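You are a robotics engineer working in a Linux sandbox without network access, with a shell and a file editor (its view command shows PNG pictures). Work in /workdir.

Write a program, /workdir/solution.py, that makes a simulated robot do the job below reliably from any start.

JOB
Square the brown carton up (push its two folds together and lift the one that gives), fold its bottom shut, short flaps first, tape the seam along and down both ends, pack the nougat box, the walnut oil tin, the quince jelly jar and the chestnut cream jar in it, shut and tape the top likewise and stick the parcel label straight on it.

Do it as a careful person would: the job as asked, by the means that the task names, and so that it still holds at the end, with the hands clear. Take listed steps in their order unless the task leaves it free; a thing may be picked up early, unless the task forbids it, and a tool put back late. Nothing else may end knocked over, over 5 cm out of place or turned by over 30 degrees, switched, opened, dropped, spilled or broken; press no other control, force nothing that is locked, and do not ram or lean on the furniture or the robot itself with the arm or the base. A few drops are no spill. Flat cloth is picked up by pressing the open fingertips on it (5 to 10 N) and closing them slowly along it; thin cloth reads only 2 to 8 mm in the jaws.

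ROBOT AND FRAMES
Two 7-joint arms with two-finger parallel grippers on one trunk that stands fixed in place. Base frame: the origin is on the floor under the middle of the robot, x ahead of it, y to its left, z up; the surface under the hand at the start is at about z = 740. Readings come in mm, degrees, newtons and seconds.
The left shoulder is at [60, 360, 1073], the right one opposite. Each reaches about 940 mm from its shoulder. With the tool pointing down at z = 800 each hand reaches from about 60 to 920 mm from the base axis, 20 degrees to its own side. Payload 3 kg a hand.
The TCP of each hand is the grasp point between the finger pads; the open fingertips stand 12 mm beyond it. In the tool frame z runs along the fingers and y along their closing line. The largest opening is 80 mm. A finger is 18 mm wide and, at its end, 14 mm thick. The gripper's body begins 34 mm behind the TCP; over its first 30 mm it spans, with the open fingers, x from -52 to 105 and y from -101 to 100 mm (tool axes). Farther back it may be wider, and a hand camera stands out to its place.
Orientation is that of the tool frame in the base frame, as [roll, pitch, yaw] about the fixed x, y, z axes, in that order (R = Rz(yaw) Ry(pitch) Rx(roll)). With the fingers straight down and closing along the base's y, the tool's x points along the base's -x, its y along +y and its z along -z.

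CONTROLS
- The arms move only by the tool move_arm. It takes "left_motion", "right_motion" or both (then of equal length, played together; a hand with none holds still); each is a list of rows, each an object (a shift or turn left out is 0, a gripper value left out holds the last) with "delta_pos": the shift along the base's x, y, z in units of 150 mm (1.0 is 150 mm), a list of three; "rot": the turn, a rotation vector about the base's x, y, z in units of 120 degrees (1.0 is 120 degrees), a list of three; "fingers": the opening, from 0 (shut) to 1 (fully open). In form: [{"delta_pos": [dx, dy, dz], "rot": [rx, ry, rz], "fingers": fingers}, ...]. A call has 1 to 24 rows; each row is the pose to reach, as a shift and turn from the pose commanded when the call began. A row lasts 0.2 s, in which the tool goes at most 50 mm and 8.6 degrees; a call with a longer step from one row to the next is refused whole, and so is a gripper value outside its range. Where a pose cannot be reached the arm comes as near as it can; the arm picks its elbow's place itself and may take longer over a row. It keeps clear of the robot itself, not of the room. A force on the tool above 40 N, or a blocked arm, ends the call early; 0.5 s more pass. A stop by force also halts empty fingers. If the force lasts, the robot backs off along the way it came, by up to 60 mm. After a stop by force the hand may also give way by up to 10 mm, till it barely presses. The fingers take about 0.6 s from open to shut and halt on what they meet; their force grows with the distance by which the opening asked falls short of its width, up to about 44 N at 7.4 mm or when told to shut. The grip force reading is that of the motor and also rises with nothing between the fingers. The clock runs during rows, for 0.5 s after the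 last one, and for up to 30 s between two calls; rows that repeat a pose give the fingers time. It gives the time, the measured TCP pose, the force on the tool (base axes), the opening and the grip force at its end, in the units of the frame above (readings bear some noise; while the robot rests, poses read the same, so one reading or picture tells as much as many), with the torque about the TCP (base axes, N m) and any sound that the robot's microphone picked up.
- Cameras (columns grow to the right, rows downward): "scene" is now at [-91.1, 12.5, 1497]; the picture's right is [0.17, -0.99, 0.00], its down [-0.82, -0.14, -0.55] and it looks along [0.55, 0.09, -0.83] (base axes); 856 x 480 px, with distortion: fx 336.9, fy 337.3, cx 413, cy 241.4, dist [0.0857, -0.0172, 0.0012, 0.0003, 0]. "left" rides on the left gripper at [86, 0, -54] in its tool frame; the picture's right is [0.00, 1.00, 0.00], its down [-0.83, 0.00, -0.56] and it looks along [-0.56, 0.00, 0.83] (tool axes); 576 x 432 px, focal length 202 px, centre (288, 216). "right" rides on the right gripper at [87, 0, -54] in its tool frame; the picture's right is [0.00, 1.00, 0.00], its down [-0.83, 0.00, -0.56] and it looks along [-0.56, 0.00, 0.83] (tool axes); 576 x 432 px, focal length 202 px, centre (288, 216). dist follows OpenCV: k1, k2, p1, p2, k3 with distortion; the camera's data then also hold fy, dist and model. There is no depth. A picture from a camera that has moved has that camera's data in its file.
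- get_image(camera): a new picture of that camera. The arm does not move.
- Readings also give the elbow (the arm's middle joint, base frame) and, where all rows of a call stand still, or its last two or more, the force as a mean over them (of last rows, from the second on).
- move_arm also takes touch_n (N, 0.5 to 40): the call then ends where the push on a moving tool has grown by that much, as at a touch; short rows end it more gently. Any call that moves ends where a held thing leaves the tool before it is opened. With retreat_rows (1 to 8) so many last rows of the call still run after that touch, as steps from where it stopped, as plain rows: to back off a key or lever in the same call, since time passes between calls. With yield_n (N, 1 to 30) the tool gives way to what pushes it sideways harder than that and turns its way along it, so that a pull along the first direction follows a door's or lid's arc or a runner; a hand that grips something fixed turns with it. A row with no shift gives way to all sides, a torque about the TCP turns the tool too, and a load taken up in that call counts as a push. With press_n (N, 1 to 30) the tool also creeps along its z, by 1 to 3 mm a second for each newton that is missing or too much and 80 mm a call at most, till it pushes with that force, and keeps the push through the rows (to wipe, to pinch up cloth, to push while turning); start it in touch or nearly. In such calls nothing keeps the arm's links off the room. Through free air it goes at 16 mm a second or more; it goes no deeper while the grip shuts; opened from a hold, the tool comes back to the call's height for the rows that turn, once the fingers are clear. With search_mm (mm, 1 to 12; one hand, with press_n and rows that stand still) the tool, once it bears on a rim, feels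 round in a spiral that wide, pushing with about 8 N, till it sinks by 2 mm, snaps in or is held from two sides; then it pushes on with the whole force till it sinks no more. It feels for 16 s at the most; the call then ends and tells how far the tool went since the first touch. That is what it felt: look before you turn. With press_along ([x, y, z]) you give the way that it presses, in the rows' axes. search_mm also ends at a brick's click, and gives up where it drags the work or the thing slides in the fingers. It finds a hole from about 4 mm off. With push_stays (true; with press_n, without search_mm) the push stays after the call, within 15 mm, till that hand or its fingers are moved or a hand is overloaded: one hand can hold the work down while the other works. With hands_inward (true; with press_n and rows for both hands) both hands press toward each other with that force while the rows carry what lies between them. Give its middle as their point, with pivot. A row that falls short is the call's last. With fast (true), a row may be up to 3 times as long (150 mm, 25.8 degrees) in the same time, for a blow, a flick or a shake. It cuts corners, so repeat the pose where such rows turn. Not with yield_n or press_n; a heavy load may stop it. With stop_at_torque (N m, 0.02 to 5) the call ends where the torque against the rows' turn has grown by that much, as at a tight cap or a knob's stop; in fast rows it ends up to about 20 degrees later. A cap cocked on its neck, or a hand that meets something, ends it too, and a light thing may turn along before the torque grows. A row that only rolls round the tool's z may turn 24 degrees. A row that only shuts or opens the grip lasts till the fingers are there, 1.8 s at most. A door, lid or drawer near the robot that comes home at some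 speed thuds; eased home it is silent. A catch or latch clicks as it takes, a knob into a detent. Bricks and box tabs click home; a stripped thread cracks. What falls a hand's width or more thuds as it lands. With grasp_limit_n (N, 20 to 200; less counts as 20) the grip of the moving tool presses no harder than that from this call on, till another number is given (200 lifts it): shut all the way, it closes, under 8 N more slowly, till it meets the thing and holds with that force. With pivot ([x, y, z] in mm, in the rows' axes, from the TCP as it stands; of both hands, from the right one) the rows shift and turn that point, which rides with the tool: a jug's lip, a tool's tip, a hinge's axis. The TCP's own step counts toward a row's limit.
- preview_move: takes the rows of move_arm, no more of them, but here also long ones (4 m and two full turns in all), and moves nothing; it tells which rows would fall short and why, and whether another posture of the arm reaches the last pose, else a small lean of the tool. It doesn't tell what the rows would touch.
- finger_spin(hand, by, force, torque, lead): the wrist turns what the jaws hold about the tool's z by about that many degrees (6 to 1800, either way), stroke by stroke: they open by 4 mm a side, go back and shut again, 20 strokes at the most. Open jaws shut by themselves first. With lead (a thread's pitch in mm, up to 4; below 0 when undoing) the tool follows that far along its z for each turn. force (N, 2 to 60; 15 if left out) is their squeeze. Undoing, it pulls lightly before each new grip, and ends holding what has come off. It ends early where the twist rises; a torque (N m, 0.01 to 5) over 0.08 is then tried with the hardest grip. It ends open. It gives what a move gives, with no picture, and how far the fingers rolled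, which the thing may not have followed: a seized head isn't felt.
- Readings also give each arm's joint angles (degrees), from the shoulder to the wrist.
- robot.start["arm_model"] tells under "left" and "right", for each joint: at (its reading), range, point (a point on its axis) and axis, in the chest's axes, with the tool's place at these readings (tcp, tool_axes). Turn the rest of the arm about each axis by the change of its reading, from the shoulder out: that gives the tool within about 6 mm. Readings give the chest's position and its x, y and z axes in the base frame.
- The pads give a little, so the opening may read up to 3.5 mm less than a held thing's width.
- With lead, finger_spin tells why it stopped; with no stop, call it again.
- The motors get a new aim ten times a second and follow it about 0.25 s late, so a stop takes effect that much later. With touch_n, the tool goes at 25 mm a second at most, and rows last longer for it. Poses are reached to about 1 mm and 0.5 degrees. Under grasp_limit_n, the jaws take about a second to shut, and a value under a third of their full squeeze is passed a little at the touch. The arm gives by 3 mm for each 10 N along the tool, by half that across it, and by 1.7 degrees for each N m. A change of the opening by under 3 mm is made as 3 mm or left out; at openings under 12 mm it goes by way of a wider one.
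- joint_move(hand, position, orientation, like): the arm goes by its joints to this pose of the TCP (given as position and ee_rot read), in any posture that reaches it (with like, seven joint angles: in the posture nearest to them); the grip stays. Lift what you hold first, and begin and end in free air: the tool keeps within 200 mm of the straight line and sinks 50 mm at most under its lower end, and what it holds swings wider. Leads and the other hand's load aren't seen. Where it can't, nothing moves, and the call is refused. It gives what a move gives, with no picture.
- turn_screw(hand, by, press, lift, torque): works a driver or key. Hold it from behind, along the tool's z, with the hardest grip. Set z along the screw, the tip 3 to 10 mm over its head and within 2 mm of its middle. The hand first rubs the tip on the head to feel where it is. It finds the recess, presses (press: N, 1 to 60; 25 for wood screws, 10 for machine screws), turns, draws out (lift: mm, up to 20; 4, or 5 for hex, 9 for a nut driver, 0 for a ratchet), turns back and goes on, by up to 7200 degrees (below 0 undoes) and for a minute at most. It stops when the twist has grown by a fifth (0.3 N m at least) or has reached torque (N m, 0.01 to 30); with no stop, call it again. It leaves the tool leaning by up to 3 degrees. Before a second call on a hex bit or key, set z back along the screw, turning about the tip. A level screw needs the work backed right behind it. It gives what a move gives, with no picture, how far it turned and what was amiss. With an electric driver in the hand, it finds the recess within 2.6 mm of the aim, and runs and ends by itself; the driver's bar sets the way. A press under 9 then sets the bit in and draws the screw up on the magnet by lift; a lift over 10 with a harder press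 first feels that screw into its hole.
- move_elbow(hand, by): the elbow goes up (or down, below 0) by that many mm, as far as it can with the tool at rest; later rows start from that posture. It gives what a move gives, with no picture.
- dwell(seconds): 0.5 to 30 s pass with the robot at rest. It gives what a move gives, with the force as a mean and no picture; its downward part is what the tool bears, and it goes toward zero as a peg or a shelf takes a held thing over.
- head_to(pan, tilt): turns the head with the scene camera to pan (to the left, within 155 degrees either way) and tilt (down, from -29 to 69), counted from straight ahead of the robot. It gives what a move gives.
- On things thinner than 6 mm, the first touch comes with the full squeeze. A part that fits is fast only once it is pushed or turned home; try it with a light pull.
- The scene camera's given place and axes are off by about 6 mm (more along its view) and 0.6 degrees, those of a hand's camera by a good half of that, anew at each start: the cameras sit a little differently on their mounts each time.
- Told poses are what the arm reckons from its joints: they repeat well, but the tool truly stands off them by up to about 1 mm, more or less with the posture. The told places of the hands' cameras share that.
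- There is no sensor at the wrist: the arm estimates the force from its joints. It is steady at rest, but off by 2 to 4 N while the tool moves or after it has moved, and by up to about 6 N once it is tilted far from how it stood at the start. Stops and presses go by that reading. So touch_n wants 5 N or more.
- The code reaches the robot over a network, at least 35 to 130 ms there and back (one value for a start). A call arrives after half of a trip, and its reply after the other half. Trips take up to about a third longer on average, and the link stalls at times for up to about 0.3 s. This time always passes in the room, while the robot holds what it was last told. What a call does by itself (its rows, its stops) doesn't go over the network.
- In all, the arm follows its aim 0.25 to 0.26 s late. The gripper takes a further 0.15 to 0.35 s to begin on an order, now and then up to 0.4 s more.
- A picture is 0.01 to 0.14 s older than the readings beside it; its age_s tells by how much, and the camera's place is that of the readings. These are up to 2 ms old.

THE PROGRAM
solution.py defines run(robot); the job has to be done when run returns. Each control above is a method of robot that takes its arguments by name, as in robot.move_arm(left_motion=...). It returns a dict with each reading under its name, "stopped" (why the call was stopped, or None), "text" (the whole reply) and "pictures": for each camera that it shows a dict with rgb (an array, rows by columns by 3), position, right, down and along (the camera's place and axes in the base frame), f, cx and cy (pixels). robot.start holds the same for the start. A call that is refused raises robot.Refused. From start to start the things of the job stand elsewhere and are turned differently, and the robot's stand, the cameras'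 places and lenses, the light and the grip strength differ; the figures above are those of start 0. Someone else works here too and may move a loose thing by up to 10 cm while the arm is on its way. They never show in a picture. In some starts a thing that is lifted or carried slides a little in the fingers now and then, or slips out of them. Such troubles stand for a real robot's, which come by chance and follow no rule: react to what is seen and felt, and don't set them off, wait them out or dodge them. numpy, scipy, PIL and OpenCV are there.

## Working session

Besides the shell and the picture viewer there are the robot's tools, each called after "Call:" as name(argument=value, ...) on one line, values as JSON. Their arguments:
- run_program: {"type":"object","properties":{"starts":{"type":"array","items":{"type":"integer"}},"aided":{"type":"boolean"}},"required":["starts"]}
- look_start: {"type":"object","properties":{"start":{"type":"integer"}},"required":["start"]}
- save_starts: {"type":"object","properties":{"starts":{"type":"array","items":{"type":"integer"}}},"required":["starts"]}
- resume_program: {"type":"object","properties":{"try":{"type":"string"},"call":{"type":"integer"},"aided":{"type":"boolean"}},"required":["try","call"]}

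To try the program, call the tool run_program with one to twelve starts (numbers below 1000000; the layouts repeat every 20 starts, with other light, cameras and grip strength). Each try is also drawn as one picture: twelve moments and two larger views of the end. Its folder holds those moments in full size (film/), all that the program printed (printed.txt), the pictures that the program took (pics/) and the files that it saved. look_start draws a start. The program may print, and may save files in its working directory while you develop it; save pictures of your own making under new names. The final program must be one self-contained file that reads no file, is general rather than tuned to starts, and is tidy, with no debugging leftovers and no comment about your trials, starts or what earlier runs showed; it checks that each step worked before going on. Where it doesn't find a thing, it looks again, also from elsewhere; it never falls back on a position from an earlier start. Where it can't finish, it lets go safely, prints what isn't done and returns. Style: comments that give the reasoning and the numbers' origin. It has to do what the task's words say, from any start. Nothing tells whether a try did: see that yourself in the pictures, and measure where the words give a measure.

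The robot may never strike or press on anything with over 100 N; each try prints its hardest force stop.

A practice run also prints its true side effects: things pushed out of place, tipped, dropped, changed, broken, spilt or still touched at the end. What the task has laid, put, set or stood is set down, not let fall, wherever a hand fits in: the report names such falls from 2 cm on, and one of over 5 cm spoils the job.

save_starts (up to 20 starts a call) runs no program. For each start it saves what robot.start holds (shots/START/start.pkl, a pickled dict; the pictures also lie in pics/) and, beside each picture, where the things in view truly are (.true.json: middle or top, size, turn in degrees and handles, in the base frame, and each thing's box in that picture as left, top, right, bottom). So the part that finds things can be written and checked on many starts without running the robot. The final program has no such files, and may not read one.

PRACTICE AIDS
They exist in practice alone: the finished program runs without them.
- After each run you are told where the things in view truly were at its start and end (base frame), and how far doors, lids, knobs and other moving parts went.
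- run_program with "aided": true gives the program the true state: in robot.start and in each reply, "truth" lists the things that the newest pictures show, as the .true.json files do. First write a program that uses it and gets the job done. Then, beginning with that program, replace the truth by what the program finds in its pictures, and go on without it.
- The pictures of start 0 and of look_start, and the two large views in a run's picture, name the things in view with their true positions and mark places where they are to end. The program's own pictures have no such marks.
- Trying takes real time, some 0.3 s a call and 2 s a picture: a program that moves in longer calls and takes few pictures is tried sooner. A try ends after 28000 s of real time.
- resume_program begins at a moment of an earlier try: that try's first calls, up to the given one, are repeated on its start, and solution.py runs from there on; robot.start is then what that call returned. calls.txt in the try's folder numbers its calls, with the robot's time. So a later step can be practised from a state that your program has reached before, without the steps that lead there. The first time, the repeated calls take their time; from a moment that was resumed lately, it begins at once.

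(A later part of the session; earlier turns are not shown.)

```bash
cd /workdir && cat src/a_motion.py
```

```text
import re
from collections import namedtuple
from contextlib import suppress
from itertools import islice, product

import cv2
import numpy as np
from scipy.spatial.transform import Rotation

X, Y, Z = np.eye(3)
HANDS = ('left', 'right')
TABLE = 740.0                    # height of the table top
CLEAR = 1130.0                   # a hand travels at this height: over the open carton (995) and the leaflet (1005)


class Trouble(Exception):
    """A step did not go as planned."""


class Cramped(Trouble):
    """A step was not begun, for want of room or reach."""


# ---------------------------------------------------------------------------------------------------- geometry
# A pose is a pair (position in mm, rotation matrix) in the base frame.

def vec(*values):
    return np.array(values, float)


def unit(v):
    return np.asarray(v, float) / np.linalg.norm(v)


def turn(axis, degrees):
    return Rotation.from_rotvec(unit(axis) * np.radians(degrees)).as_matrix()


def sind(degrees):
    return np.sin(np.radians(degrees))


def cosd(degrees):
    return np.cos(np.radians(degrees))


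def frame(z, x):
    """The rotation with this z axis whose x axis is as near to x as can be."""
    z = unit(z)
    x = unit(x - z * (x @ z))
    return np.column_stack([x, np.cross(z, x), z])


def leaning(camera, towards=X, degrees=0):
    """Fingers down with the camera on the given side, then the wrist tipped towards a direction."""
    return turn(np.cross(Z, towards), degrees) @ frame(-Z, camera)


def place(point, R, spot=(0, 0, 12)):
    """The pose that puts a spot of the hand (tool axes; by default the fingertips' end) on a point."""
    return point - R @ vec(*spot), R


def compose(outer, inner):
    return outer[0] + outer[1] @ inner[0], outer[1] @ inner[1]


def inverse(pose):
    return -pose[1].T @ pose[0], pose[1].T


def shifted(pose, by):
    return pose[0] + by, pose[1]


def at_height(pose, z):
    return vec(*pose[0][:2], z), pose[1]


def between(a, b, share):
    twist = Rotation.from_matrix(b[1] @ a[1].T).as_rotvec()
    return a[0] + share * (b[0] - a[0]), Rotation.from_rotvec(share * twist).as_matrix() @ a[1]


def subdivide(starts, ways, step, swing):
    """Cuts the hands' ways (equally long lists of poses) into rows of at most step mm and swing degrees."""
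    rows, last = {hand: [] for hand in ways}, dict(starts)
    for poses in zip(*ways.values()):
        count = 1
        for hand, pose in zip(ways, poses):
            angle = np.degrees(Rotation.from_matrix(pose[1] @ last[hand][1].T).magnitude())
            count = max(count, np.linalg.norm(pose[0] - last[hand][0]) / step, angle / swing)
        count = int(np.ceil(count))
        for hand, pose in zip(ways, poses):
            rows[hand] += [between(last[hand], pose, k / count) for k in range(1, count + 1)]
            last[hand] = pose
    return rows


def heading(degrees):
    return vec(cosd(degrees), sind(degrees), 0)


def bearing(v):
    return np.degrees(np.arctan2(v[1], v[0]))


def wrap(degrees, period=360):
    return (degrees + period / 2) % period - period / 2


def distance(a, b):
    return np.linalg.norm(a - b)


def level(point, z=TABLE):
    return vec(point[0], point[1], z)


class Block:
    """A box, given by its middle, its axes (columns) and its size along them."""

    def __init__(self, centre, size, axes=np.eye(3)):
        self.centre, self.axes, self.half = vec(*centre), axes, vec(*size) / 2
        self.foot, self.yaw = None, 0

    def put(self, foot, yaw):
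        """This box, given in a thing's own axes, with that thing standing on the table."""
        block = Block(turn(Z, yaw) @ self.centre + level(foot), 2 * self.half, turn(Z, yaw) @ self.axes)
        block.foot, block.yaw = level(foot), yaw
        return block

    def distance(self, points):
        over = np.abs((points - self.centre) @ self.axes) - self.half
        return np.linalg.norm(np.maximum(over, 0), axis=-1) + np.minimum(over.max(-1), 0)

    def points(self, spacing=np.inf):
        """A grid of points that fills the box; by default its corners."""
        steps = [np.linspace(-h, h, int(2 * h / spacing) + 2) for h in self.half]
        return np.stack(np.meshgrid(*steps, indexing='ij'), -1).reshape(-1, 3) @ self.axes.T + self.centre


def hand_points(opening):
    """The hand's shape in tool axes: fingers, body, the block at its back, the camera and its stalk."""
    parts = [((0, side * (opening / 2 + 7), -11), (18, 14, 46)) for side in (-1, 1)]
    parts += [((0, 0, -70), (40, 202, 72)), ((-36, 0, -63), (32, 60, 36)), ((88, 0, -63), (34, 44, 26)),
              ((45, 0, -75), (50, 20, 20))]
    return np.vstack([Block(centre, size).points(12) for centre, size in parts])


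def tip(R, opening=0, towards=-Z):
    """The spot at the fingers' end (18 by 14 mm each) that sticks out most in a direction."""
    d = R.T @ towards
    return vec(9, 14 + opening / 2, 0) * np.sign(d) * (np.abs(d) > 0.05) + Z * 12


# ------------------------------------------------------------------------------------------------------ motion

class Arm:
    """Kinematics of one arm, for many postures at once."""

    # Balls along the links, as (joint whose point starts the link, joint that ends it, radius); 7 is the TCP.
    LINKS = ((0, 2, 70), (3, 4, 62), (4, 6, 55), (6, 7, 45))

    def __init__(self, start, hand, things):
        model, chest = start['arm_model'][hand], vec(*start['chest position'])
        self.at, self.limits = np.radians(model['at']), np.radians(model['range'])
        self.points, self.tcp = np.array(model['point']) + chest, np.array(model['tcp']) + chest
        self.axes = np.array([unit(axis) for axis in model['axis']])
        self.tool, self.things = np.array(model['tool_axes']).T, things
        self.crosses = [np.cross(np.eye(3), axis) for axis in self.axes]

    def forward(self, q):
        """Joint points followed by the TCP, joint axes and tool rotation for each posture."""
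        R, t = np.tile(np.eye(3), (len(q), 1, 1)), np.zeros((len(q), 3))
        points, axes = [], []
        for point, axis, K, angle in zip(self.points, self.axes, self.crosses, (q - self.at).T[..., None, None]):
            points.append(R @ point + t)
            axes.append(R @ axis)
            R = R @ (np.eye(3) + np.sin(angle) * K + (1 - np.cos(angle)) * (K @ K))
            t = points[-1] - R @ point
        return np.stack(points + [R @ self.tcp + t], 1), np.stack(axes, 1), R @ self.tool

    @staticmethod
    def jacobian(points, axes):
        """Each joint's effect on the tool, with 300 mm counted as one radian."""
        return np.concatenate([np.cross(axes, points[:, 7:] - points[:, :7]) / 300, axes], 2)

    def solve(self, q, pose, rounds):
        """Least joint motion to a pose, which is how the arm itself follows rows. Gives the miss in mm too."""
        for _ in range(rounds + 1):
            points, axes, tool = self.forward(q)
            twist = Rotation.from_matrix(pose[1] @ tool.transpose(0, 2, 1)).as_rotvec()
            error = np.c_[(pose[0] - points[:, 7]) / 300, twist]
            J = self.jacobian(points, axes)
            step = (J @ np.linalg.solve(J.transpose(0, 2, 1) @ J + 1e-4 * np.eye(6), error[..., None]))[..., 0]
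            step *= np.minimum(1, 0.4 / (np.abs(step).max(1, keepdims=True) + 1e-9))
            q = np.clip(q + step, *self.limits.T)
        return q, 300 * np.linalg.norm(error, axis=1)

    def balls(self, q):
        """Centres and radii of balls that cover the links and the hand's body."""
        points, _, tool = self.forward(q)
        centres = [points[:, a] + s * (points[:, b] - points[:, a]) * (0.65 if b == 7 else 1)
                   for a, b, _ in self.LINKS for s in (0, 0.25, 0.5, 0.75, 1)]
        centres += [points[:, 7] + tool @ vec(0, y, -65) for y in (-70, -35, 35, 70)]
        return np.stack(centres, 1), np.r_[np.repeat([r for _, _, r in self.LINKS], 5), [34] * 4]

    def obstacle(self, q):
        """The arm in these postures, as the other arm's obstacle."""
        centres, radii = self.balls(q)
        return [(balls, radii) for balls in centres]

    def ease(self, q, other):
        """How comfortable postures are: in degrees from the nearest joint limit, and in room (3 mm count as one)."""
        margin = np.degrees(np.minimum(q - self.limits[:, 0], self.limits[:, 1] - q))
        elbow = np.degrees(q[:, 3])                         # at 27 degrees the arm is stretched
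        margin[:, 3] = np.minimum(margin[:, 3] + 3, (elbow - 33) / 2)
        agility = np.linalg.svd(self.jacobian(*self.forward(q)[:2]), compute_uv=False)[:, -1]      # 0 where singular
        centres, radii = self.balls(q)
        base = self.points[0]
        column = np.linalg.norm(centres[:, 8:] - np.minimum(base, base + Z * (centres[:, 8:, 2:] - base[2])), axis=2)
        room = [(column - radii[8:] - 75).min(1),                       # the arm's own base
                (centres[:, :9, 2] - radii[:9]).min(1) - 900,           # elbow and forearm stay high
                (centres[:, 9:16, 2] - radii[9:16]).min(1) - TABLE - 20]
        room += [(thing.distance(centres[:, :14]) - radii[:14]).min(1) for thing in self.things.values()]
        if other is not None:                               # hand against hand is settled by each step's design
            gaps = np.linalg.norm(centres[:, :, None] - other[0], axis=3) - radii[:, None] - other[1]
            room += [gaps[:, :16].min((1, 2)), gaps[:, :, :16].min((1, 2))]
        return np.minimum(margin.min(1), 120 * agility - 4), np.min(room, 0) / 3

    def follow(self, q, rows, others):
        """The least ease (in joints, in room) of each start posture along the rows, and the postures on the way."""
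        joints, room, trail = np.full(len(q), np.inf), np.full(len(q), np.inf), []
        for pose, other in zip(rows, others):
            before = q
            q, miss = self.solve(q, pose, 2)
            jump = np.degrees(np.abs(q - before).max(1))    # large near a singular posture
            margin, gap = self.ease(q, other)
            joints, room = np.minimum.reduce([joints, margin, 40 - 20 * miss, 55 - jump]), np.minimum(room, gap)
            trail.append(q)
        return joints, room, np.stack(trail, 1)

    def postures(self, pose, now):
        """Many different postures that reach a pose."""
        seeds = np.random.default_rng(0).uniform(*self.limits.T, (200, 7))
        seeds[:, :3] *= (0.6, 0.7, 0.7)                     # the arm stays turned to the front, elbow on top
        q, miss = self.solve(np.vstack([now, seeds]), pose, 25)
        q = q[(miss < 0.5) & (np.abs(q[:, 2]) < 1.9)]
        return q[np.unique(np.round(q / 0.2), axis=0, return_index=True)[1]]

    def within(self, pose, reach=740):
        """The pose, drawn in so that the wrist (207 mm behind the TCP) is no farther than that from the shoulder."""
        out = pose[0] - 207 * pose[1][:, 2] - self.points[0]
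        excess = np.linalg.norm(out[:2]) - np.sqrt(reach ** 2 - out[2] ** 2)
        return shifted(pose, -unit(level(out, 0)) * max(0, excess))

    def hover(self, pose):
        """The pose at travelling height over a pose."""
        return self.within(at_height(pose, max(CLEAR, pose[0][2])))


class Rig:
    """Both arms, moved by absolute poses."""

    def __init__(self, robot):
        self.robot, self.reply = robot, robot.start
        self.things = {}                                    # name: Block, for all that stands on the table
        self.arms = {hand: Arm(robot.start, hand, self.things) for hand in HANDS}
        self.aim = {hand: self.pose(hand) for hand in HANDS}          # rows count from the commanded pose
        self.sounds = []

    def pose(self, hand):
        angles = self.reply[hand + '_ee_rot']
        return vec(*self.reply[hand + '_position']), Rotation.from_euler('xyz', angles, degrees=True).as_matrix()

    def force(self, hand):
        return vec(*self.reply[hand + '_ft_force'])

    def width(self, hand):
        return self.reply[hand + '_gripper_width']

    def joints(self, hand):
        return np.radians([self.reply[hand + '_joint angles']])

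    def call(self, control, **arguments):
        """Calls a control that moves; gives the reason why it ended early, if it did."""
        self.reply = getattr(self.robot, control)(**arguments)
        lines = self.reply['text'].split('\n')
        self.sounds += [word for line in lines if line.startswith('heard:') for word in re.findall(r'\w+', line)[1:]]
        return self.reply['stopped'] or next((line for line in lines if 'out of reach' in line), None)

    def move(self, step=45, swing=8, fingers=None, **ways):
        """Moves one or both hands through poses (left=, right=: a pose or a list) at step mm per 0.2 s."""
        rows = subdivide(self.aim, {hand: way if isinstance(way, list) else [way] for hand, way in ways.items()},
                         step, swing)
        opening = {} if fingers is None else {'fingers': fingers / 80}
        for first in range(0, len(next(iter(rows.values()))), 24):
            stop = self.call('move_arm', **{hand + '_motion': [
                {'delta_pos': list((p - self.aim[hand][0]) / 150),
                 'rot': list(Rotation.from_matrix(R @ self.aim[hand][1].T).as_rotvec(degrees=True) / 120), **opening}
                for p, R in poses[first:first + 24]] for hand, poses in rows.items()})
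            for hand, poses in rows.items():
                self.aim[hand] = self.pose(hand) if stop else poses[first:first + 24][-1]
            if stop:
                raise Trouble(stop)

    def slide(self, hand, by, step=45):
        self.move(step, **{hand: shifted(self.aim[hand], by)})

    def grip(self, hand, opening, newtons=200):
        self.call('move_arm', grasp_limit_n=newtons, **{hand + '_motion': [{'fingers': opening / 80}]})
        return self.width(hand)

    def feel(self, hand, direction, newtons, farthest, stride=1.5):
        """Creeps on until the push has grown by so much; gives the way gone, or None if nothing was met.

        The force reading is only steady at rest, so the hand stops after each stride.
        """
        self.slide(hand, direction * stride)
        rest = self.force(hand)
        for gone in np.arange(2 * stride, farthest + 0.1, stride):
            self.slide(hand, direction * stride)
            if (rest - self.force(hand)) @ direction >= newtons:
                return gone
        return None

    def room(self, way, shape, but=None, also=()):
        """The least distance between a shape (points in tool axes) on a way and the things on the table."""
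        points = np.vstack([shape @ R.T + p for p, R in subdivide({0: way[0]}, {0: way}, 20, 10)[0]])
        blocks = [thing for name, thing in self.things.items() if name != but] + list(also)
        return min((block.distance(points).min() for block in blocks), default=np.inf)

    def rise(self, *hands):
        """Up to the travelling height: straight up at first; higher up the wrist may turn away from its limits."""
        for hand in hands:
            arm, low = self.arms[hand], self.aim[hand]
            if low[0][2] < CLEAR - 5:
                free, R = arm.within(at_height(low, max(low[0][2], 940)), 790), low[1]
                ends = [R, frame(-Z, R[:, 0] + 1e-3 * X), turn(Z, 25) @ R, turn(Z, -25) @ R]
                ways = [subdivide(self.aim, {hand: [free, arm.hover((low[0], end))]}, 45, 8)[hand] for end in ends]
                self.move(**{hand: max(ways, key=lambda way: min(
                    6, arm.follow(self.joints(hand), way, [None] * len(way))[0][0]))})

    def plan(self, hand, rows, others, loaded=False):
        """Ways to begin these rows, best first, as (ease, rows that lead there or None, postures on the way)."""
        arm, now = self.arms[hand], self.joints(hand)
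        q = arm.postures(rows[0], now)
        leads = [None] * len(q)
        up = arm.hover(self.aim[hand])
        middle = between(up, rows[0], 0.5)
        for via in (middle, (middle[0], turn(Z, 180) @ middle[1])):       # the wrist may turn either way round
            lead = subdivide(self.aim, {hand: [up, via, rows[0]]}, 60, 12)[hand]
            joints, room, trail = arm.follow(now, lead, [others[0]] * len(lead))
            if min(joints[0], room[0]) > 0:
                q, leads = np.vstack([q, trail[:, -1]]), leads + [[via, rows[0]]]
        if not len(q):
            return []
        joints, room, trail = arm.follow(q, rows, others)
        ease = np.minimum(joints, room)
        awkward = np.abs(q[:, 2]) + np.abs(q[:, 4]) / 2      # the elbow or wrist is turned out to the side
        by_rows = np.array([lead is not None for lead in leads])          # gentler on a load than a joint move
        score = (np.minimum(joints, 20) + np.minimum(room, 12) - 4 * awkward - np.abs(q - now).sum(1) / 2
                 + by_rows * (12 if loaded else 1))
        return [(ease[k], leads[k], trail[k]) for k in np.argsort(-score) if ease[k] > 0]

    def rows_for(self, ways):
        """The ways from the travelling height on, cut into rows for planning."""
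        ways = {hand: [self.arms[hand].hover(way[0])] + way for hand, way in ways.items()}
        return subdivide({hand: way[0] for hand, way in ways.items()}, ways, 60, 12)

    def standing_by(self, hand, count):
        """The other arm as it stands, as an obstacle for so many rows."""
        partner = HANDS[hand == 'left']
        return self.arms[partner].obstacle(self.joints(partner)) * count

    def choices(self, rows, loaded=False):
        """Each hand's plans for its rows, best first. Of two, the right arm chooses one that suits the left too."""
        hand = max(rows)
        plans = self.plan(hand, rows[hand], self.standing_by(hand, len(rows[hand])), loaded)
        if len(rows) == 1 or not plans:
            return {hand: plans}
        pairs = []
        for plan in plans[:8]:
            left = self.plan('left', rows['left'], self.arms['right'].obstacle(plan[2]))
            pairs.append((min(plan[0], left[0][0] if left else 0), [plan], left))
            if pairs[-1][0] > 5:
                break
        _, right, left = max(pairs, key=lambda pair: pair[0])
        return {'right': right + plans, 'left': left}

    def ease(self, **ways):
        """How well the hands can follow these ways; 0 if they can't."""
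        return min(plans[0][0] if plans else 0 for plans in self.choices(self.rows_for(ways)).values())

    def prepare(self, fingers=None, loaded=False, but=None, **ways):
        """Brings the hands over the start of their ways, in postures from which the whole ways can be followed.

        They must keep clear of all things but the one named.
        """
        self.rise(*ways)
        rows = self.rows_for(ways)
        choices = self.choices(rows, loaded)
        for hand, plans in choices.items():
            note('  plan', hand, *[(round(e), lead is not None, np.degrees(t[0]).round()) for e, lead, t in plans[:1]])
            if not plans:
                raise Cramped(f'the {hand} arm has no posture for this step')
            if self.room(rows[hand], hand_points(self.width(hand) if fingers is None else fingers), but) < 0:
                raise Cramped(f'something is in the way of the {hand} hand')
        for hand, plans in choices.items():
            self.bring(hand, rows[hand][0], plans, loaded)
            if fingers is not None and abs(self.width(hand) - fingers) > 1:
                self.grip(hand, fingers)

    def bring(self, hand, pose, plans, loaded):
        """Takes a hand to a pose by the first of these plans that the robot accepts."""
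        for _, lead, trail in plans[:4] + [plan for plan in plans if plan[1]]:
            if lead:
                return self.move(step=25 if loaded else 45, **{hand: lead})
            if self.swing_to(hand, pose, trail[0]):
                return None
        arm = self.arms[hand]                               # from the posture of rest the joints find their way
        self.swing_to(hand, PARKED[hand], arm.solve(arm.at[None], PARKED[hand], 25)[0][0])
        if not any(self.swing_to(hand, pose, trail[0]) for _, _, trail in plans[:6]):
            raise Trouble(f'the {hand} arm finds no way to this step')

    def swing_to(self, hand, pose, q):
        """By the joints to a posture; False if the robot knows no way there."""
        angles = Rotation.from_matrix(pose[1]).as_euler('xyz', degrees=True)
        try:
            stop = self.call('joint_move', hand=hand, position=list(pose[0]), orientation=list(angles),
                             like=list(np.degrees(q)))
        except self.robot.Refused:
            note('  refused')
            return False
        self.aim[hand] = self.pose(hand) if stop else pose
        if stop:
            raise Trouble(stop)
        return True

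    def park(self, *hands):
        """Out of the way of the other arm and of the head's view."""
        self.rise(*hands)
        for hand in hands:
            if np.linalg.norm(self.aim[hand][0] - PARKED[hand][0]) > 5:
                self.prepare(**{hand: [PARKED[hand]]})


PARKED = {'left': (vec(390, 560, CLEAR), leaning(-X)), 'right': (vec(390, -620, CLEAR), leaning(-X))}
```

```bash
cd /workdir && cat src/b_sight.py
```

```text
# ------------------------------------------------------------------------------------------------------- sight
# A thing is found by its outline: its shape is a list of convex parts (arrays of corners), its colour a box in
# (log red/green, log blue/green, log green), counted from the table's colour so that light and cast drop out.
# The last number says how far from the box a colour still counts in part.

ANY = (-9, 9)
COLOURS = {
    'table': [((-0.08, 0.06), (-0.08, 0.1), (-0.45, 0.3), 0.2)],
    'card': [((0.25, 0.45), (-0.65, -0.3), ANY, 0.36), ((0.4, 0.62), (-1.4, -0.6), ANY, 0.36)],     # bare or taped
    'tape': [((0.42, 0.75), (-1.6, -0.8), ANY, 0.4)],
    'red': [((0.9, 2.5), (-0.6, 0.2), ANY, 0.7)],
    'red lid': [((0.9, 2.5), (-0.6, 0.2), (-1.1, 9), 0.7), ((0.3, 0.9), (-0.12, 0.2), (-0.3, 9), 0.2)],  # or glare
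    'yellow': [((0.12, 0.32), (-1.1, -0.55), (-0.1, 9), 0.4)],
    'green': [((-0.9, -0.18), (-1.3, -0.35), ANY, 0.35)],
    'paper': [((0.0, 0.2), (-0.25, 0.0), (0.4, 9), 0.35)],
    'dark': [((-0.15, 0.12), (-0.15, 0.25), (-9, -0.65), 0.4)],
}


def turned_away(pixels):
    """A part with four corners is a single face: it shows only from the side on which they run anticlockwise."""
    return len(pixels) == 4 and cv2.contourArea(np.float32(pixels), oriented=True) > 0


class View:
    """A picture, freed of distortion, with its camera."""

    def __init__(self, name, picture, told, error):
        self.name, self.told, self.error = name, told, error
        self.focal, self.centre = vec(picture['f'], picture.get('fy', picture['f'])), vec(picture['cx'], picture['cy'])
        rgb = np.asarray(picture['rgb'], np.float32)
        if 'dist' in picture:
            lens = np.array([[self.focal[0], 0, self.centre[0]], [0, self.focal[1], self.centre[1]], [0, 0, 1]])
            rgb = cv2.undistort(rgb, lens, vec(*picture['dist']))
        self.clear = (rgb.max(2) > 0).astype(np.float32)
        logs = np.log(cv2.GaussianBlur(rgb, (0, 0), 0.7) + 4)
        self.tones = np.dstack([logs[..., 0] - logs[..., 1], logs[..., 2] - logs[..., 1], logs[..., 1]])
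        self.rgb, self.masks = rgb, {}

    def camera(self, error=None):
        """The camera's place and axes, corrected by a shift (mm) and a turn (degrees) in its own axes."""
        error, (position, axes) = self.error if error is None else error, self.told
        return position + axes @ error[:3], axes @ Rotation.from_rotvec(error[3:], degrees=True).as_matrix()

    def project(self, points, error=None):
        position, axes = self.camera(error)
        seen = (points - position) @ axes
        return seen[..., :2] / np.maximum(seen[..., 2:], 10) * self.focal + self.centre - 0.5

    def hide(self, parts):
        """Marks what lies behind these parts of the robot as unknown."""
        position, axes = self.camera()
        for part in parts:
            if ((part - position) @ axes[:, 2]).min() > 20:
                cv2.fillConvexPoly(self.clear, cv2.convexHull(np.int32(self.project(part))), 0)

    def sample(self, image, pixels):
        return cv2.remap(image, pixels.astype(np.float32), None, cv2.INTER_LINEAR)

    def table_tone(self):
        """The table is the coolest colour in the stretch that it covers wherever it stands."""
        pixels = self.project(Plan(vec(700, -100, TABLE), (200, 550), 10).points)
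        tones = self.sample(self.tones, pixels)[self.sample(self.clear, pixels) > 0.99]
        tones = tones[tones[:, 2] > np.median(tones[:, 2]) - 0.4]
        warmth = tones[:, 0] - tones[:, 1]
        return np.median(tones[warmth < np.percentile(warmth, 40)], 0)

    def mask(self, colour):
        """How well each pixel fits a colour, from 0 to 1."""
        if colour not in self.masks:
            fits = []
            for *box, soft in COLOURS[colour]:
                low, high = np.float32(box).T
                off = np.linalg.norm(self.tones - np.clip(self.tones, low, high), axis=2)
                fits.append(np.clip(1 - off / soft, 0, 1))
            self.masks[colour] = np.max(fits, 0)
        return self.masks[colour]

    def edges(self, colour, pixels, parts, reach):
        """Where the picture has a colour's edge near the outline of projected parts.

        Gives the outline's points as mixes of the parts' corners, their outward normals, and how many pixels
        out the edge lies (nan where there is none).
        """
        firsts = np.cumsum([0] + [len(part) for part in parts])
        filled, mixes, normals = np.zeros(self.clear.shape, np.uint8), [], []
        for first, last in zip(firsts, firsts[1:]):
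            if turned_away(pixels[first:last]):
                continue
            hull = first + cv2.convexHull(np.float32(pixels[first:last]), returnPoints=False)[:, 0]
            cv2.fillConvexPoly(filled, np.int32(np.round(pixels[hull] * 8)), 1, shift=3)
            for a, b in zip(hull, np.roll(hull, -1)):
                side = pixels[b] - pixels[a]
                count = min(int(np.linalg.norm(side) / 3 + 0.7), 60)
                for share in (np.arange(count) + 0.5) / max(count, 1):
                    mixes.append(np.zeros(len(pixels)))
                    mixes[-1][[a, b]] = 1 - share, share
                    normals.append(unit([side[1], -side[0]]))
        mixes, normals = np.reshape(mixes, (-1, len(pixels))), np.reshape(normals, (-1, 2))
        steps = np.arange(-reach - 2, reach + 2.1, 0.5)
        lines = (mixes @ pixels)[:, None] + normals[:, None] * steps[:, None]
        if not len(lines):
            return mixes, normals, np.zeros(0)
        outer = self.sample(filled, lines)[:, (steps >= 1.5) & (steps <= 3)].max(1) == 0
        use = outer & (self.sample(self.clear, lines).min(1) > 0.99)
        profiles = self.sample(self.mask(colour), lines)[use]
        drop = profiles[:, :-8] - profiles[:, 8:]           # over 2 pixels to either side
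        slope = np.maximum(profiles[:, 3:-5] - profiles[:, 5:-3], 0)
        best = np.argmax((drop + slope) * (1 - 0.4 * np.abs(steps[4:-4]) / reach), 1)
        weights = slope ** 2 * (np.abs(np.arange(drop.shape[1]) - best[:, None]) <= 4)
        offsets = weights @ steps[4:-4] / (weights.sum(1) + 1e-9)
        return mixes[use], normals[use], np.where(drop[np.arange(len(best)), best] > 0.35, offsets, np.nan)

    def agreement(self, colour, parts):
        """How many more pixels of this colour than of others the parts cover."""
        filled = np.zeros(self.clear.shape, np.uint8)
        for part in parts:
            cv2.fillConvexPoly(filled, cv2.convexHull(np.int32(np.round(self.project(part) * 8))), 1, shift=3)
        return ((2 * self.mask(colour) - 1) * self.clear)[filled > 0].sum()


class Plan:
    """A level grid round a point, on which pictures are laid out as seen from above."""

    def __init__(self, centre, reach, cell):
        xs, ys = (np.arange(-(r // cell), r // cell + 1) * cell for r in reach)
        self.points = centre + np.stack(np.meshgrid(xs, ys, [0], indexing='ij'), -1)[:, :, 0]
        self.centre, self.cell = centre, cell

    def of(self, view, colour):
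        """Where a camera sees that colour, and where it can tell at all."""
        pixels = view.project(self.points)
        clear = view.sample(view.clear, pixels)
        return view.sample(view.mask(colour), pixels) * clear, clear

    def shadow(self, view, parts):
        """The cells that parts cover as a camera sees them."""
        eye, cells = view.camera()[0], np.zeros(self.points.shape[:2], np.uint8)
        for part in parts:
            flat = eye + (part - eye) * ((self.centre[2] - eye[2]) / np.minimum(part[:, 2:] - eye[2], -20))
            corners = (flat - self.points[0, 0])[:, 1::-1] / self.cell
            if not turned_away(corners):
                cv2.fillConvexPoly(cells, cv2.convexHull(np.int32(np.round(corners * 8))), 1, shift=3)
        return cells


def put(parts, foot, yaw):
    """Parts given in a thing's own axes, with that thing standing at a place."""
    return [part @ turn(Z, yaw).T + level(foot) for part in parts]


def box(xs, ys, zs):
    return np.stack(np.meshgrid(xs, ys, zs, indexing='ij'), -1).reshape(-1, 3).astype(float)


def drum(x, y, radius, zs):
    return np.array([vec(x, y, z) + radius * heading(a) for z in zs for a in range(0, 360, 15)])


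def search(views, shape, around, reach, yaws, allowed=None):
    """The place and yaw near a point at which a shape ({colour: parts}) fits best, and how well (up to 1).

    The shape's outline is slid over the plan view: inside it the colour counts for, just outside against.
    """
    corners = np.vstack([part for parts in shape.values() for part in parts])
    size = np.linalg.norm(corners[:, :2], axis=1).max()
    cell, height = np.clip(size / 30, 2, 5), corners[:, 2].mean()
    span = cell * ((size + np.ptp(corners[:, 2]) + 25) // cell)
    reach = cell * (np.broadcast_to(reach, 2) // cell)
    small, large, spots = (Plan(level(around, TABLE + height), r, cell) for r in
                           ((span + 0.1,) * 2, reach + span + 0.1, reach + 0.1))
    plans = {(view, colour): large.of(view, colour) for view in views for colour in shape}
    veto = 0 if allowed is None else 9 * ~allowed(spots.points)
    best = (-np.inf, None, None)
    for yaw in yaws:
        score = seen = 0
        for (view, colour), (plan, clear) in plans.items():
            inside = small.shadow(view, put(shape[colour], around, yaw))
            rim = cv2.dilate(inside, np.ones((9, 9), np.uint8)) - inside
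            weights = np.float32(inside / max(inside.sum(), 1) - rim / max(rim.sum(), 1))
            score += cv2.matchTemplate(plan, weights, cv2.TM_CCORR)
            seen += cv2.matchTemplate(clear, np.abs(weights), cv2.TM_CCORR)
        score = score / np.maximum(seen / 2, len(shape)) - veto
        if score.max() > best[0]:
            best = score.max(), level(spots.points[np.unravel_index(score.argmax(), score.shape)]), yaw
    return best[1], best[2], best[0]


def adjust(views, shape_of, start, doubt, errors_of=None, reaches=(8, 5, 3, 3)):
    """Draws a shape's outline onto the edges in the pictures by adjusting the numbers that it depends on.

    doubt says how far each number may be off. Gives the numbers and the share of the outline that was found.
    """
    def pixels_of(numbers):
        shape = shape_of(numbers)
        return shape, {(view, colour): view.project(np.vstack(parts), errors_of and errors_of(numbers, view))
                       for view in views for colour, parts in shape.items()}

    start, doubt = vec(*start), vec(*doubt)
    numbers, found = start.copy(), 0
    for reach in reaches:
        shape, pixels = pixels_of(numbers)
        nudged = [pixels_of(numbers + nudge)[1] for nudge in np.diag(doubt * 0.01)]
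        slopes, offsets = [], []
        for key, corners in pixels.items():
            mixes, normals, offset = key[0].edges(key[1], corners, shape[key[1]], reach)
            slopes.append(np.array([((mixes @ (n[key] - corners)) * normals).sum(1) * 100 for n in nudged]).T)
            offsets.append(offset)
        slopes, offsets = np.vstack(slopes), np.concatenate(offsets)
        seen, change = ~np.isnan(offsets), np.zeros(len(start))
        slopes, offsets, drift = slopes[seen], offsets[seen], (numbers - start) / doubt
        for scale in reach * vec(1, 0.5, 0.3, 0.2, 0.2):    # stray edges count less and less
            weighted = slopes.T / (1 + ((offsets - slopes @ change) / scale) ** 2) ** 2
            change = np.linalg.solve(weighted @ slopes + np.eye(len(start)), weighted @ offsets - drift)
        numbers += change * doubt
        found = np.sum(np.abs(offsets - slopes @ change) < 1.2) / max(len(seen), 12)
    return numbers, found
```

```bash
cd /workdir && cat src/c_things.py
```

```text
# ------------------------------------------------------------------------------------------------------ things
# Sizes are in mm, as measured on the things themselves. Heights count from the table.

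CARD, FLAP = 3.5, 75.5           # the card's thickness and a flap's length
HALF_LONG, HALF_SHORT = 110, 75  # half the carton's inside
SIDES = ('front', 'right', 'back', 'left')                  # the walls as the robot sees them; front and back are long


class Carton:
    """The carton as last seen: u runs along its seam to the right, v across it away from the robot.

    It lies on a long wall, its upper flaps towards the robot, or stands on its lower flaps, open or shut. skew is
    the angle between its walls (2 when flat); flaps are the upper flaps' angles, from 0 (upright) inward.
    """

    def __init__(self, foot, yaw, lying, shut_below=False, skew=90, flaps=(0, 0, 0, 0)):
        self.foot, self.yaw, self.lying, self.shut_below = level(foot), yaw, lying, shut_below
        self.skew, self.flaps = skew, vec(*flaps)
        self.u, self.v = heading(yaw), heading(yaw + 90)
        self.axes = np.column_stack([self.u, Z, -self.v] if lying else [self.u, self.v, Z])
        self.middle = self.foot + Z * (CARD + HALF_SHORT * sind(skew) if lying else 52.3 if shut_below else 126)
        self.top = self.middle + Z * (51 + CARD)            # the middle of the seam, once shut

    def but(self, **changes):
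        names = ('foot', 'yaw', 'lying', 'shut_below', 'skew', 'flaps')
        return Carton(**{**{name: getattr(self, name) for name in names}, **changes})

    def wall(self, side):
        """The middle of a wall's inner face, the way along it, its outward normal, half its length and height."""
        k, across = SIDES.index(side), self.axes @ heading(self.skew)
        sign = 1 if k < 2 else -1
        if k % 2:
            return (self.middle + sign * HALF_LONG * self.u, across, sign * np.cross(across, self.axes[:, 2]),
                    HALF_SHORT, 47)                         # a short flap shuts under the long ones
        return self.middle - sign * HALF_SHORT * across, self.u, -sign * self.axes[:, 1], HALF_LONG, 51

    def flap(self, side):
        return self.flaps[SIDES.index(side)]

    def on_flap(self, side, angle, length=FLAP, depth=CARD):
        """A point on the middle line of an upper flap, so far from its hinge and outside its inner face."""
        middle, _, out, _, height = self.wall(side)
        return middle + self.axes[:, 2] * (height + length * cosd(angle) + depth * sind(angle)) + out * (
            depth * cosd(angle) - length * sind(angle))

    def block(self):
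        """The box that it fills."""
        points = np.vstack(self.shape()['card'])
        return Block((points.max(0) + points.min(0)) / 2, np.ptp(points, axis=0)).put(self.foot, self.yaw)

    def parts(self):
        parts, up = [], self.axes[:, 2]
        for side, upper in zip(SIDES, self.flaps):
            middle, along, out, half, height = self.wall(side)
            parts.append(middle + box((-half, half), (0, CARD), (-height, height)) @ np.array([along, out, up]))
            for end, angle in ((up, upper), (-up, 90 * self.shut_below)):
                axes = np.array([along, out * cosd(angle) + end * sind(angle), end * cosd(angle) - out * sind(angle)])
                parts.append(middle + end * height + box((CARD - half, half - CARD), (0, CARD), (0, FLAP)) @ axes)
        return parts

    def shape(self):
        """Its looks in its own axes."""
        return {'card': [part - Z * TABLE for part in self.but(foot=(0, 0), yaw=0).parts()]}


# A kind of thing: the box that it fills, the yaws that it may have, and its looks.
Kind = namedtuple('Kind', 'body yaws shape')
LEAFLET, FEEDER, GUN = 'leaflet', 'label feeder', 'tape gun'
GOODS = NOUGAT, TIN, QUINCE, CHESTNUT = 'nougat box', 'walnut oil tin', 'quince jelly jar', 'chestnut cream jar'
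LABEL_END, LABEL_HEIGHT = -71, 75                           # the label's free end on the feeder
HUB = drum(37, 10, 36, (53, 54))                            # the tape gun's red hub
KINDS = {
    LEAFLET: Kind(Block((0, 33, 103), (422, 120, 305), turn(X, -31)), range(-120, -59, 3),
                  {'paper': [np.vstack([box((-211, 211), [-96], [3]), box((211, -211), [59], [265])])]}),
    FEEDER: Kind(Block((0, 0, 37.5), (120, 143, 75)), range(-135, -44, 5),
                 {'paper': [box((-30, 30), (LABEL_END, LABEL_END + 90), (LABEL_HEIGHT - 0.3, LABEL_HEIGHT))],
                  'dark': [box((-60, 60), (-47, 71), (0, 74))]}),
    GUN: Kind(Block((0, 0, 29), (307, 125, 58)), range(-180, 180, 6),
              {'red': [box((-151, -22), (-28, -7), (12, 41)), HUB]}),
    NOUGAT: Kind(Block((0, 0, 17), (85, 45, 34)), range(0, 180, 6),
                 {'paper': [box((-42.5, 42.5), (-22.5, 22.5), (32, 34))]}),
    TIN: Kind(Block((0, 0, 33.5), (52, 36, 67)), range(0, 360, 12),      # its top and three sides: one has a label
              {'green': list(box((-25, 25), (-17, 17), (0, 56))[[[1, 5, 7, 3], [0, 1, 3, 2], [4, 6, 7, 5], [2, 3, 7, 6]]])}),
    QUINCE: Kind(Block((0, 0, 31), (48, 48, 62)), [0], {'red lid': [drum(0, 0, 22.7, (49, 62))]}),
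    CHESTNUT: Kind(Block((0, 0, 31), (48, 48, 62)), [0], {'yellow': [drum(0, 0, 22, (50, 62))]}),
}
CAMERAS = ('scene',) + HANDS


def outline(shape, numbers):
    """A shape's first colour, which has the sharpest edges, for a thing at [x, y, yaw]."""
    colour = next(iter(shape))
    return {colour: put(shape[colour], numbers, numbers[2])}


def slipped(grip, numbers):
    """A grip on the gun (the hand's pose in the gun's axes) after a slide along it and up, and a swing."""
    return grip[0] + vec(numbers[0], 0, numbers[1]), turn(Y, numbers[2]) @ grip[1]


def camera_of(picture):
    return vec(*picture['position']), np.column_stack([picture[axis] for axis in ('right', 'down', 'along')])


class Eyes:
    """Finds things and keeps the rig's list of them up to date."""

    def __init__(self, rig):
        self.rig, self.things, self.table, self.views = rig, rig.things, None, []
        self.errors, self.table_tones, self.mounts = {name: np.zeros(6) for name in CAMERAS}, {}, {}
        for hand in HANDS:                                  # so that a hand sees in the same frame as it moves
            (p, R), (position, axes) = rig.pose(hand), camera_of(rig.reply['pictures'][hand])
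            self.mounts[hand] = R.T @ (position - p), R.T @ axes

    def view(self, name):
        rig = self.rig
        rig.call('dwell', seconds=0.5)                      # a picture is up to 0.14 s old: the arm must have settled
        picture = rig.robot.get_image(camera=name)['pictures'][name]
        told = camera_of(picture)
        if name in HANDS:
            p, R = rig.aim[name] = rig.pose(name)
            told = p + R @ self.mounts[name][0], R @ self.mounts[name][1]
        view = View(name, picture, told, self.errors[name])
        for hand in HANDS:
            if hand == name:                                # the fingers begin at row 268, the body at row 365
                gap = max(0, int(0.85 * rig.width(hand)) - 8)
                view.clear[365:] = view.clear[268:, :288 - gap] = view.clear[268:, 288 + gap:] = 0
                continue
            centres, radii = rig.arms[hand].balls(rig.joints(hand))
            view.hide([centre + box(*[(-r, r)] * 3) * 0.9 for centre, r in zip(centres[0], radii)])
            view.hide([rig.arms[hand].points[0] + box((-90, 90), (-80, 80), (-330, 0))])
        view.tones -= np.float32(self.table_tones.setdefault(name, view.table_tone()))
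        return view

    def glance(self, hand, point, camera):
        """A view with the fingers down over a point and the camera on the given side; none if there is no way."""
        pose = self.rig.arms[hand].within((point, leaning(camera)), 770)
        if self.rig.room([at_height(pose, CLEAR), pose], hand_points(80)) < 15 or not self.rig.ease(**{hand: [pose]}):
            return []
        self.rig.prepare(fingers=80, **{hand: [pose]})
        self.rig.move(**{hand: pose})
        return [self.view(hand)]

    def overview(self, point, spread=300):
        """Views from the head and from a hand on either side of a point."""
        self.rig.rise(*HANDS)
        for hand, side in (('right', -1), ('left', 1)):
            spot = vec(max(point[0] - 70, 400), point[1] + side * spread, CLEAR)
            self.rig.prepare(**{hand: [self.rig.arms[hand].within((spot, leaning(-X)))]})
        self.views = [self.view(name) for name in CAMERAS]
        return self.views

    def spot(self, name, views, near=None, reach=130, sure=0.3, also=()):
        """Looks for a thing in these views, near a place or all over the table; True if it is there."""
        kind = KINDS[name]
        others = [thing for other, thing in self.things.items() if other != name] + list(also)

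        def allowed(points):
            feet = points * (1, 1, 0) + Z * (TABLE + 5)
            return (self.table.distance(feet) < 0) & np.all([thing.distance(feet) > 10 for thing in others], 0)

        if near is None:                                    # this is rough, as the outline changes across the table
            near = search(views, kind.shape, self.table.foot, self.table.half[:2], kind.yaws, allowed)[0]
        foot, yaw, score = search(views, kind.shape, near, reach, kind.yaws, allowed)
        numbers, found = adjust(views, lambda n: outline(kind.shape, n), [*foot[:2], yaw], [10, 10, 6])
        note('  spot' if sure < 0.4 else '  check', name, numbers, round(score, 2), round(found, 2), *versus(self, name, numbers))
        if score < sure or found < sure - 0.1:
            return False
        self.things[name] = kind.body.put(numbers, numbers[2])
        return True

    def find(self, name, views):
        """Finds a thing in these views, else in others from all along the table."""
        if name in self.things and self.spot(name, views, self.things[name].foot) or self.spot(name, views):
            return self.things[name]
        for y in (150, -450, -150):
            if self.spot(name, self.overview(vec(self.table.foot[0] - 150, y), 200)):
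                return self.things[name]
        raise Trouble(f'the {name} is nowhere to be seen')

    def fit_carton(self, views, guesses, reach, yaws):
        """The carton that explains the views best, starting from these guesses, and how much of it was found."""
        fits = [(search(views, guess.shape(), guess.foot, reach, guess.yaw + yaws), guess) for guess in guesses]
        (foot, yaw, score), carton = max(fits, key=lambda fit: fit[0][2])
        carton, expected = carton.but(foot=foot, yaw=yaw), carton.flaps

        def carton_at(n):
            return carton.but(foot=n, yaw=n[2], skew=n[3], flaps=n[4:])

        def merit(k, angle):                                # a flap that hides in the outline stays as expected
            parts = carton.but(flaps=np.where(np.arange(4) == k, angle, carton.flaps)).parts()
            return sum(view.agreement('card', parts) for view in views) - 0.7 * abs(angle - expected[k])

        for flap_doubt in (2, 6):
            numbers, found = adjust(views, lambda n: {'card': carton_at(n).parts()},
                                    [*carton.foot[:2], carton.yaw, carton.skew, *carton.flaps],
                                    [10, 10, 4, 4] + [flap_doubt] * 4)
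            carton = carton_at(numbers)
            for k in range(4 * (not carton.lying and flap_doubt == 2)):
                carton.flaps[k] = max([carton.flaps[k], *range(-90, 91, 6)], key=lambda angle: merit(k, angle))
        note('  carton', numbers, round(score, 2), round(found, 2), *versus(self, 'carton', carton))
        return carton, min(score, found)

    def carton(self, *guesses):
        """The carton as it stands now; the guesses say how it may stand."""
        for spread, reach, swing in ((300, 130, 20), (220, 300, 44), (380, 300, 44)):
            views = self.overview(guesses[0].foot, spread)
            carton, quality = self.fit_carton(views, guesses, reach, np.arange(-swing, swing + 1, 4))
            if quality > 0.5:
                for name, thing in list(self.things.items()):     # someone may have moved them
                    self.spot(name, views, thing.foot, sure=0.42, also=[carton.block()])
                return carton
        raise Trouble('the carton does not look as it should')

    def gun_in_hand(self, grip):
        """How far the gun has slid (along it, up) and swung in the right hand's grip, from its hub's outline."""
        view, hand = self.view('right'), self.rig.aim['right']

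        def hub(numbers):
            p, R = compose(hand, inverse(slipped(grip, numbers)))
            return {'red': [HUB @ R.T + p]}

        numbers, found = adjust([view], hub, [0, 0, 0], [4, 1, 6], reaches=(40, 24, 12, 6, 4))
        note('  hub', numbers, round(found, 2))
        if found < 0.3:
            raise Trouble('the tape gun does not sit in the hand as it should')
        return numbers

    def tape_share(self, carton, end):
        """How much of the seam's half towards an end (1: right, -1: left), and of the wall there, shows tape."""
        shares = []
        for middle, along, normal, lengths in ((carton.top, carton.u * end, Z, range(10, 105, 5)),
                                               (carton.top + carton.u * end * 113.5, -Z, carton.u * end, range(8, 36, 3))):
            points = np.array([[middle + along * s + carton.v * w for w in (-50, -9, 9, 50)] for s in lengths])
            seen = []
            for view in self.views:
                pixels = view.project(points)
                if unit(view.camera()[0] - middle) @ normal > 0.25:
                    blue = view.sample(view.tones[..., 1], pixels)      # tape is much less blue than the card beside it
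                    less = blue[:, [0, 3]].mean(1) - blue[:, 1:3].mean(1)
                    seen.append((less > 0.18) & (view.sample(view.clear, pixels).min(1) > 0.99))
                    note('    tape', end, view.name, normal[2], np.round(np.percentile(less, [10, 50, 90]) * 100))
            shares.append(np.any(seen, 0).mean() if seen else 0)
        return shares

    def survey(self):
        """Finds everything and learns from that how the cameras sit on their mounts; gives the flat carton."""
        self.rig.park(*HANDS)
        self.rig.call('head_to', pan=-12, tilt=52)          # at the middle of the arms' common reach
        views = [self.view(name) for name in CAMERAS]
        middle = search(views, {'table': [box((-360, 360), (-700, 700), (-1, 0))]}, vec(700, -200), 300, [0])[0]
        self.table = Block((0, 0, 0), (720, 1400, 2000)).put(middle, 0)
        guess = Carton(middle - X * 180, -90, lying=True, skew=2)
        flat, quality = self.fit_carton(views, [guess], 300, np.arange(-44, 45, 4))
        flat = flat if quality > 0.5 else self.carton(guess)
        for name in KINDS:
            self.find(name, views)
        # Views with the wrist turned three ways, far and near, tell a shift of a camera from a turn.
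        marks = [FEEDER, NOUGAT, GUN]
        feeder, nougat, gun = (self.things[name].foot for name in marks)
        for hand, far, near in (('right', flat.foot, [gun]), ('left', (flat.foot + feeder) / 2, [feeder, nougat])):
            self.rig.park(HANDS[hand == 'left'])
            for camera in (-X, Y, -Y):
                views += self.glance(hand, level(far, 1000), camera)
            for point in near:
                views += self.glance(hand, level(point, 900), -X)
        shapes = [flat.but(skew=2, flaps=[0] * 4).shape()] + [KINDS[name].shape for name in marks]

        def scene(n):
            parts = {}
            for shape, numbers in zip(shapes, n[18:].reshape(-1, 3)):
                for colour, more in outline(shape, numbers).items():
                    parts[colour] = parts.get(colour, []) + more
            return parts

        places = [(*thing.foot[:2], thing.yaw) for thing in [flat] + [self.things[name] for name in marks]]
        doubts = np.repeat([7, 0.6, 3.5, 0.35, 3.5, 0.35], 3)             # the mounts' stated errors
        numbers, found = adjust(views, scene, np.r_[np.zeros(18), np.ravel(places)], np.r_[doubts, [15, 15, 4] * 4],
                                lambda n, view: n[6 * CAMERAS.index(view.name):][:6], (14, 10, 6, 4, 3, 3))
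        note('calibrated', numbers[:18], round(found, 2))
        for name, error in zip(CAMERAS, numbers[:18].reshape(3, 6)):
            self.errors[name][:] = error
        for name in KINDS:                                  # anew, as an arm may have hidden a good at first
            self.spot(name, views, None if name in GOODS else self.things[name].foot, 60)
        return Carton(numbers[18:], numbers[20], lying=True, skew=2)
```

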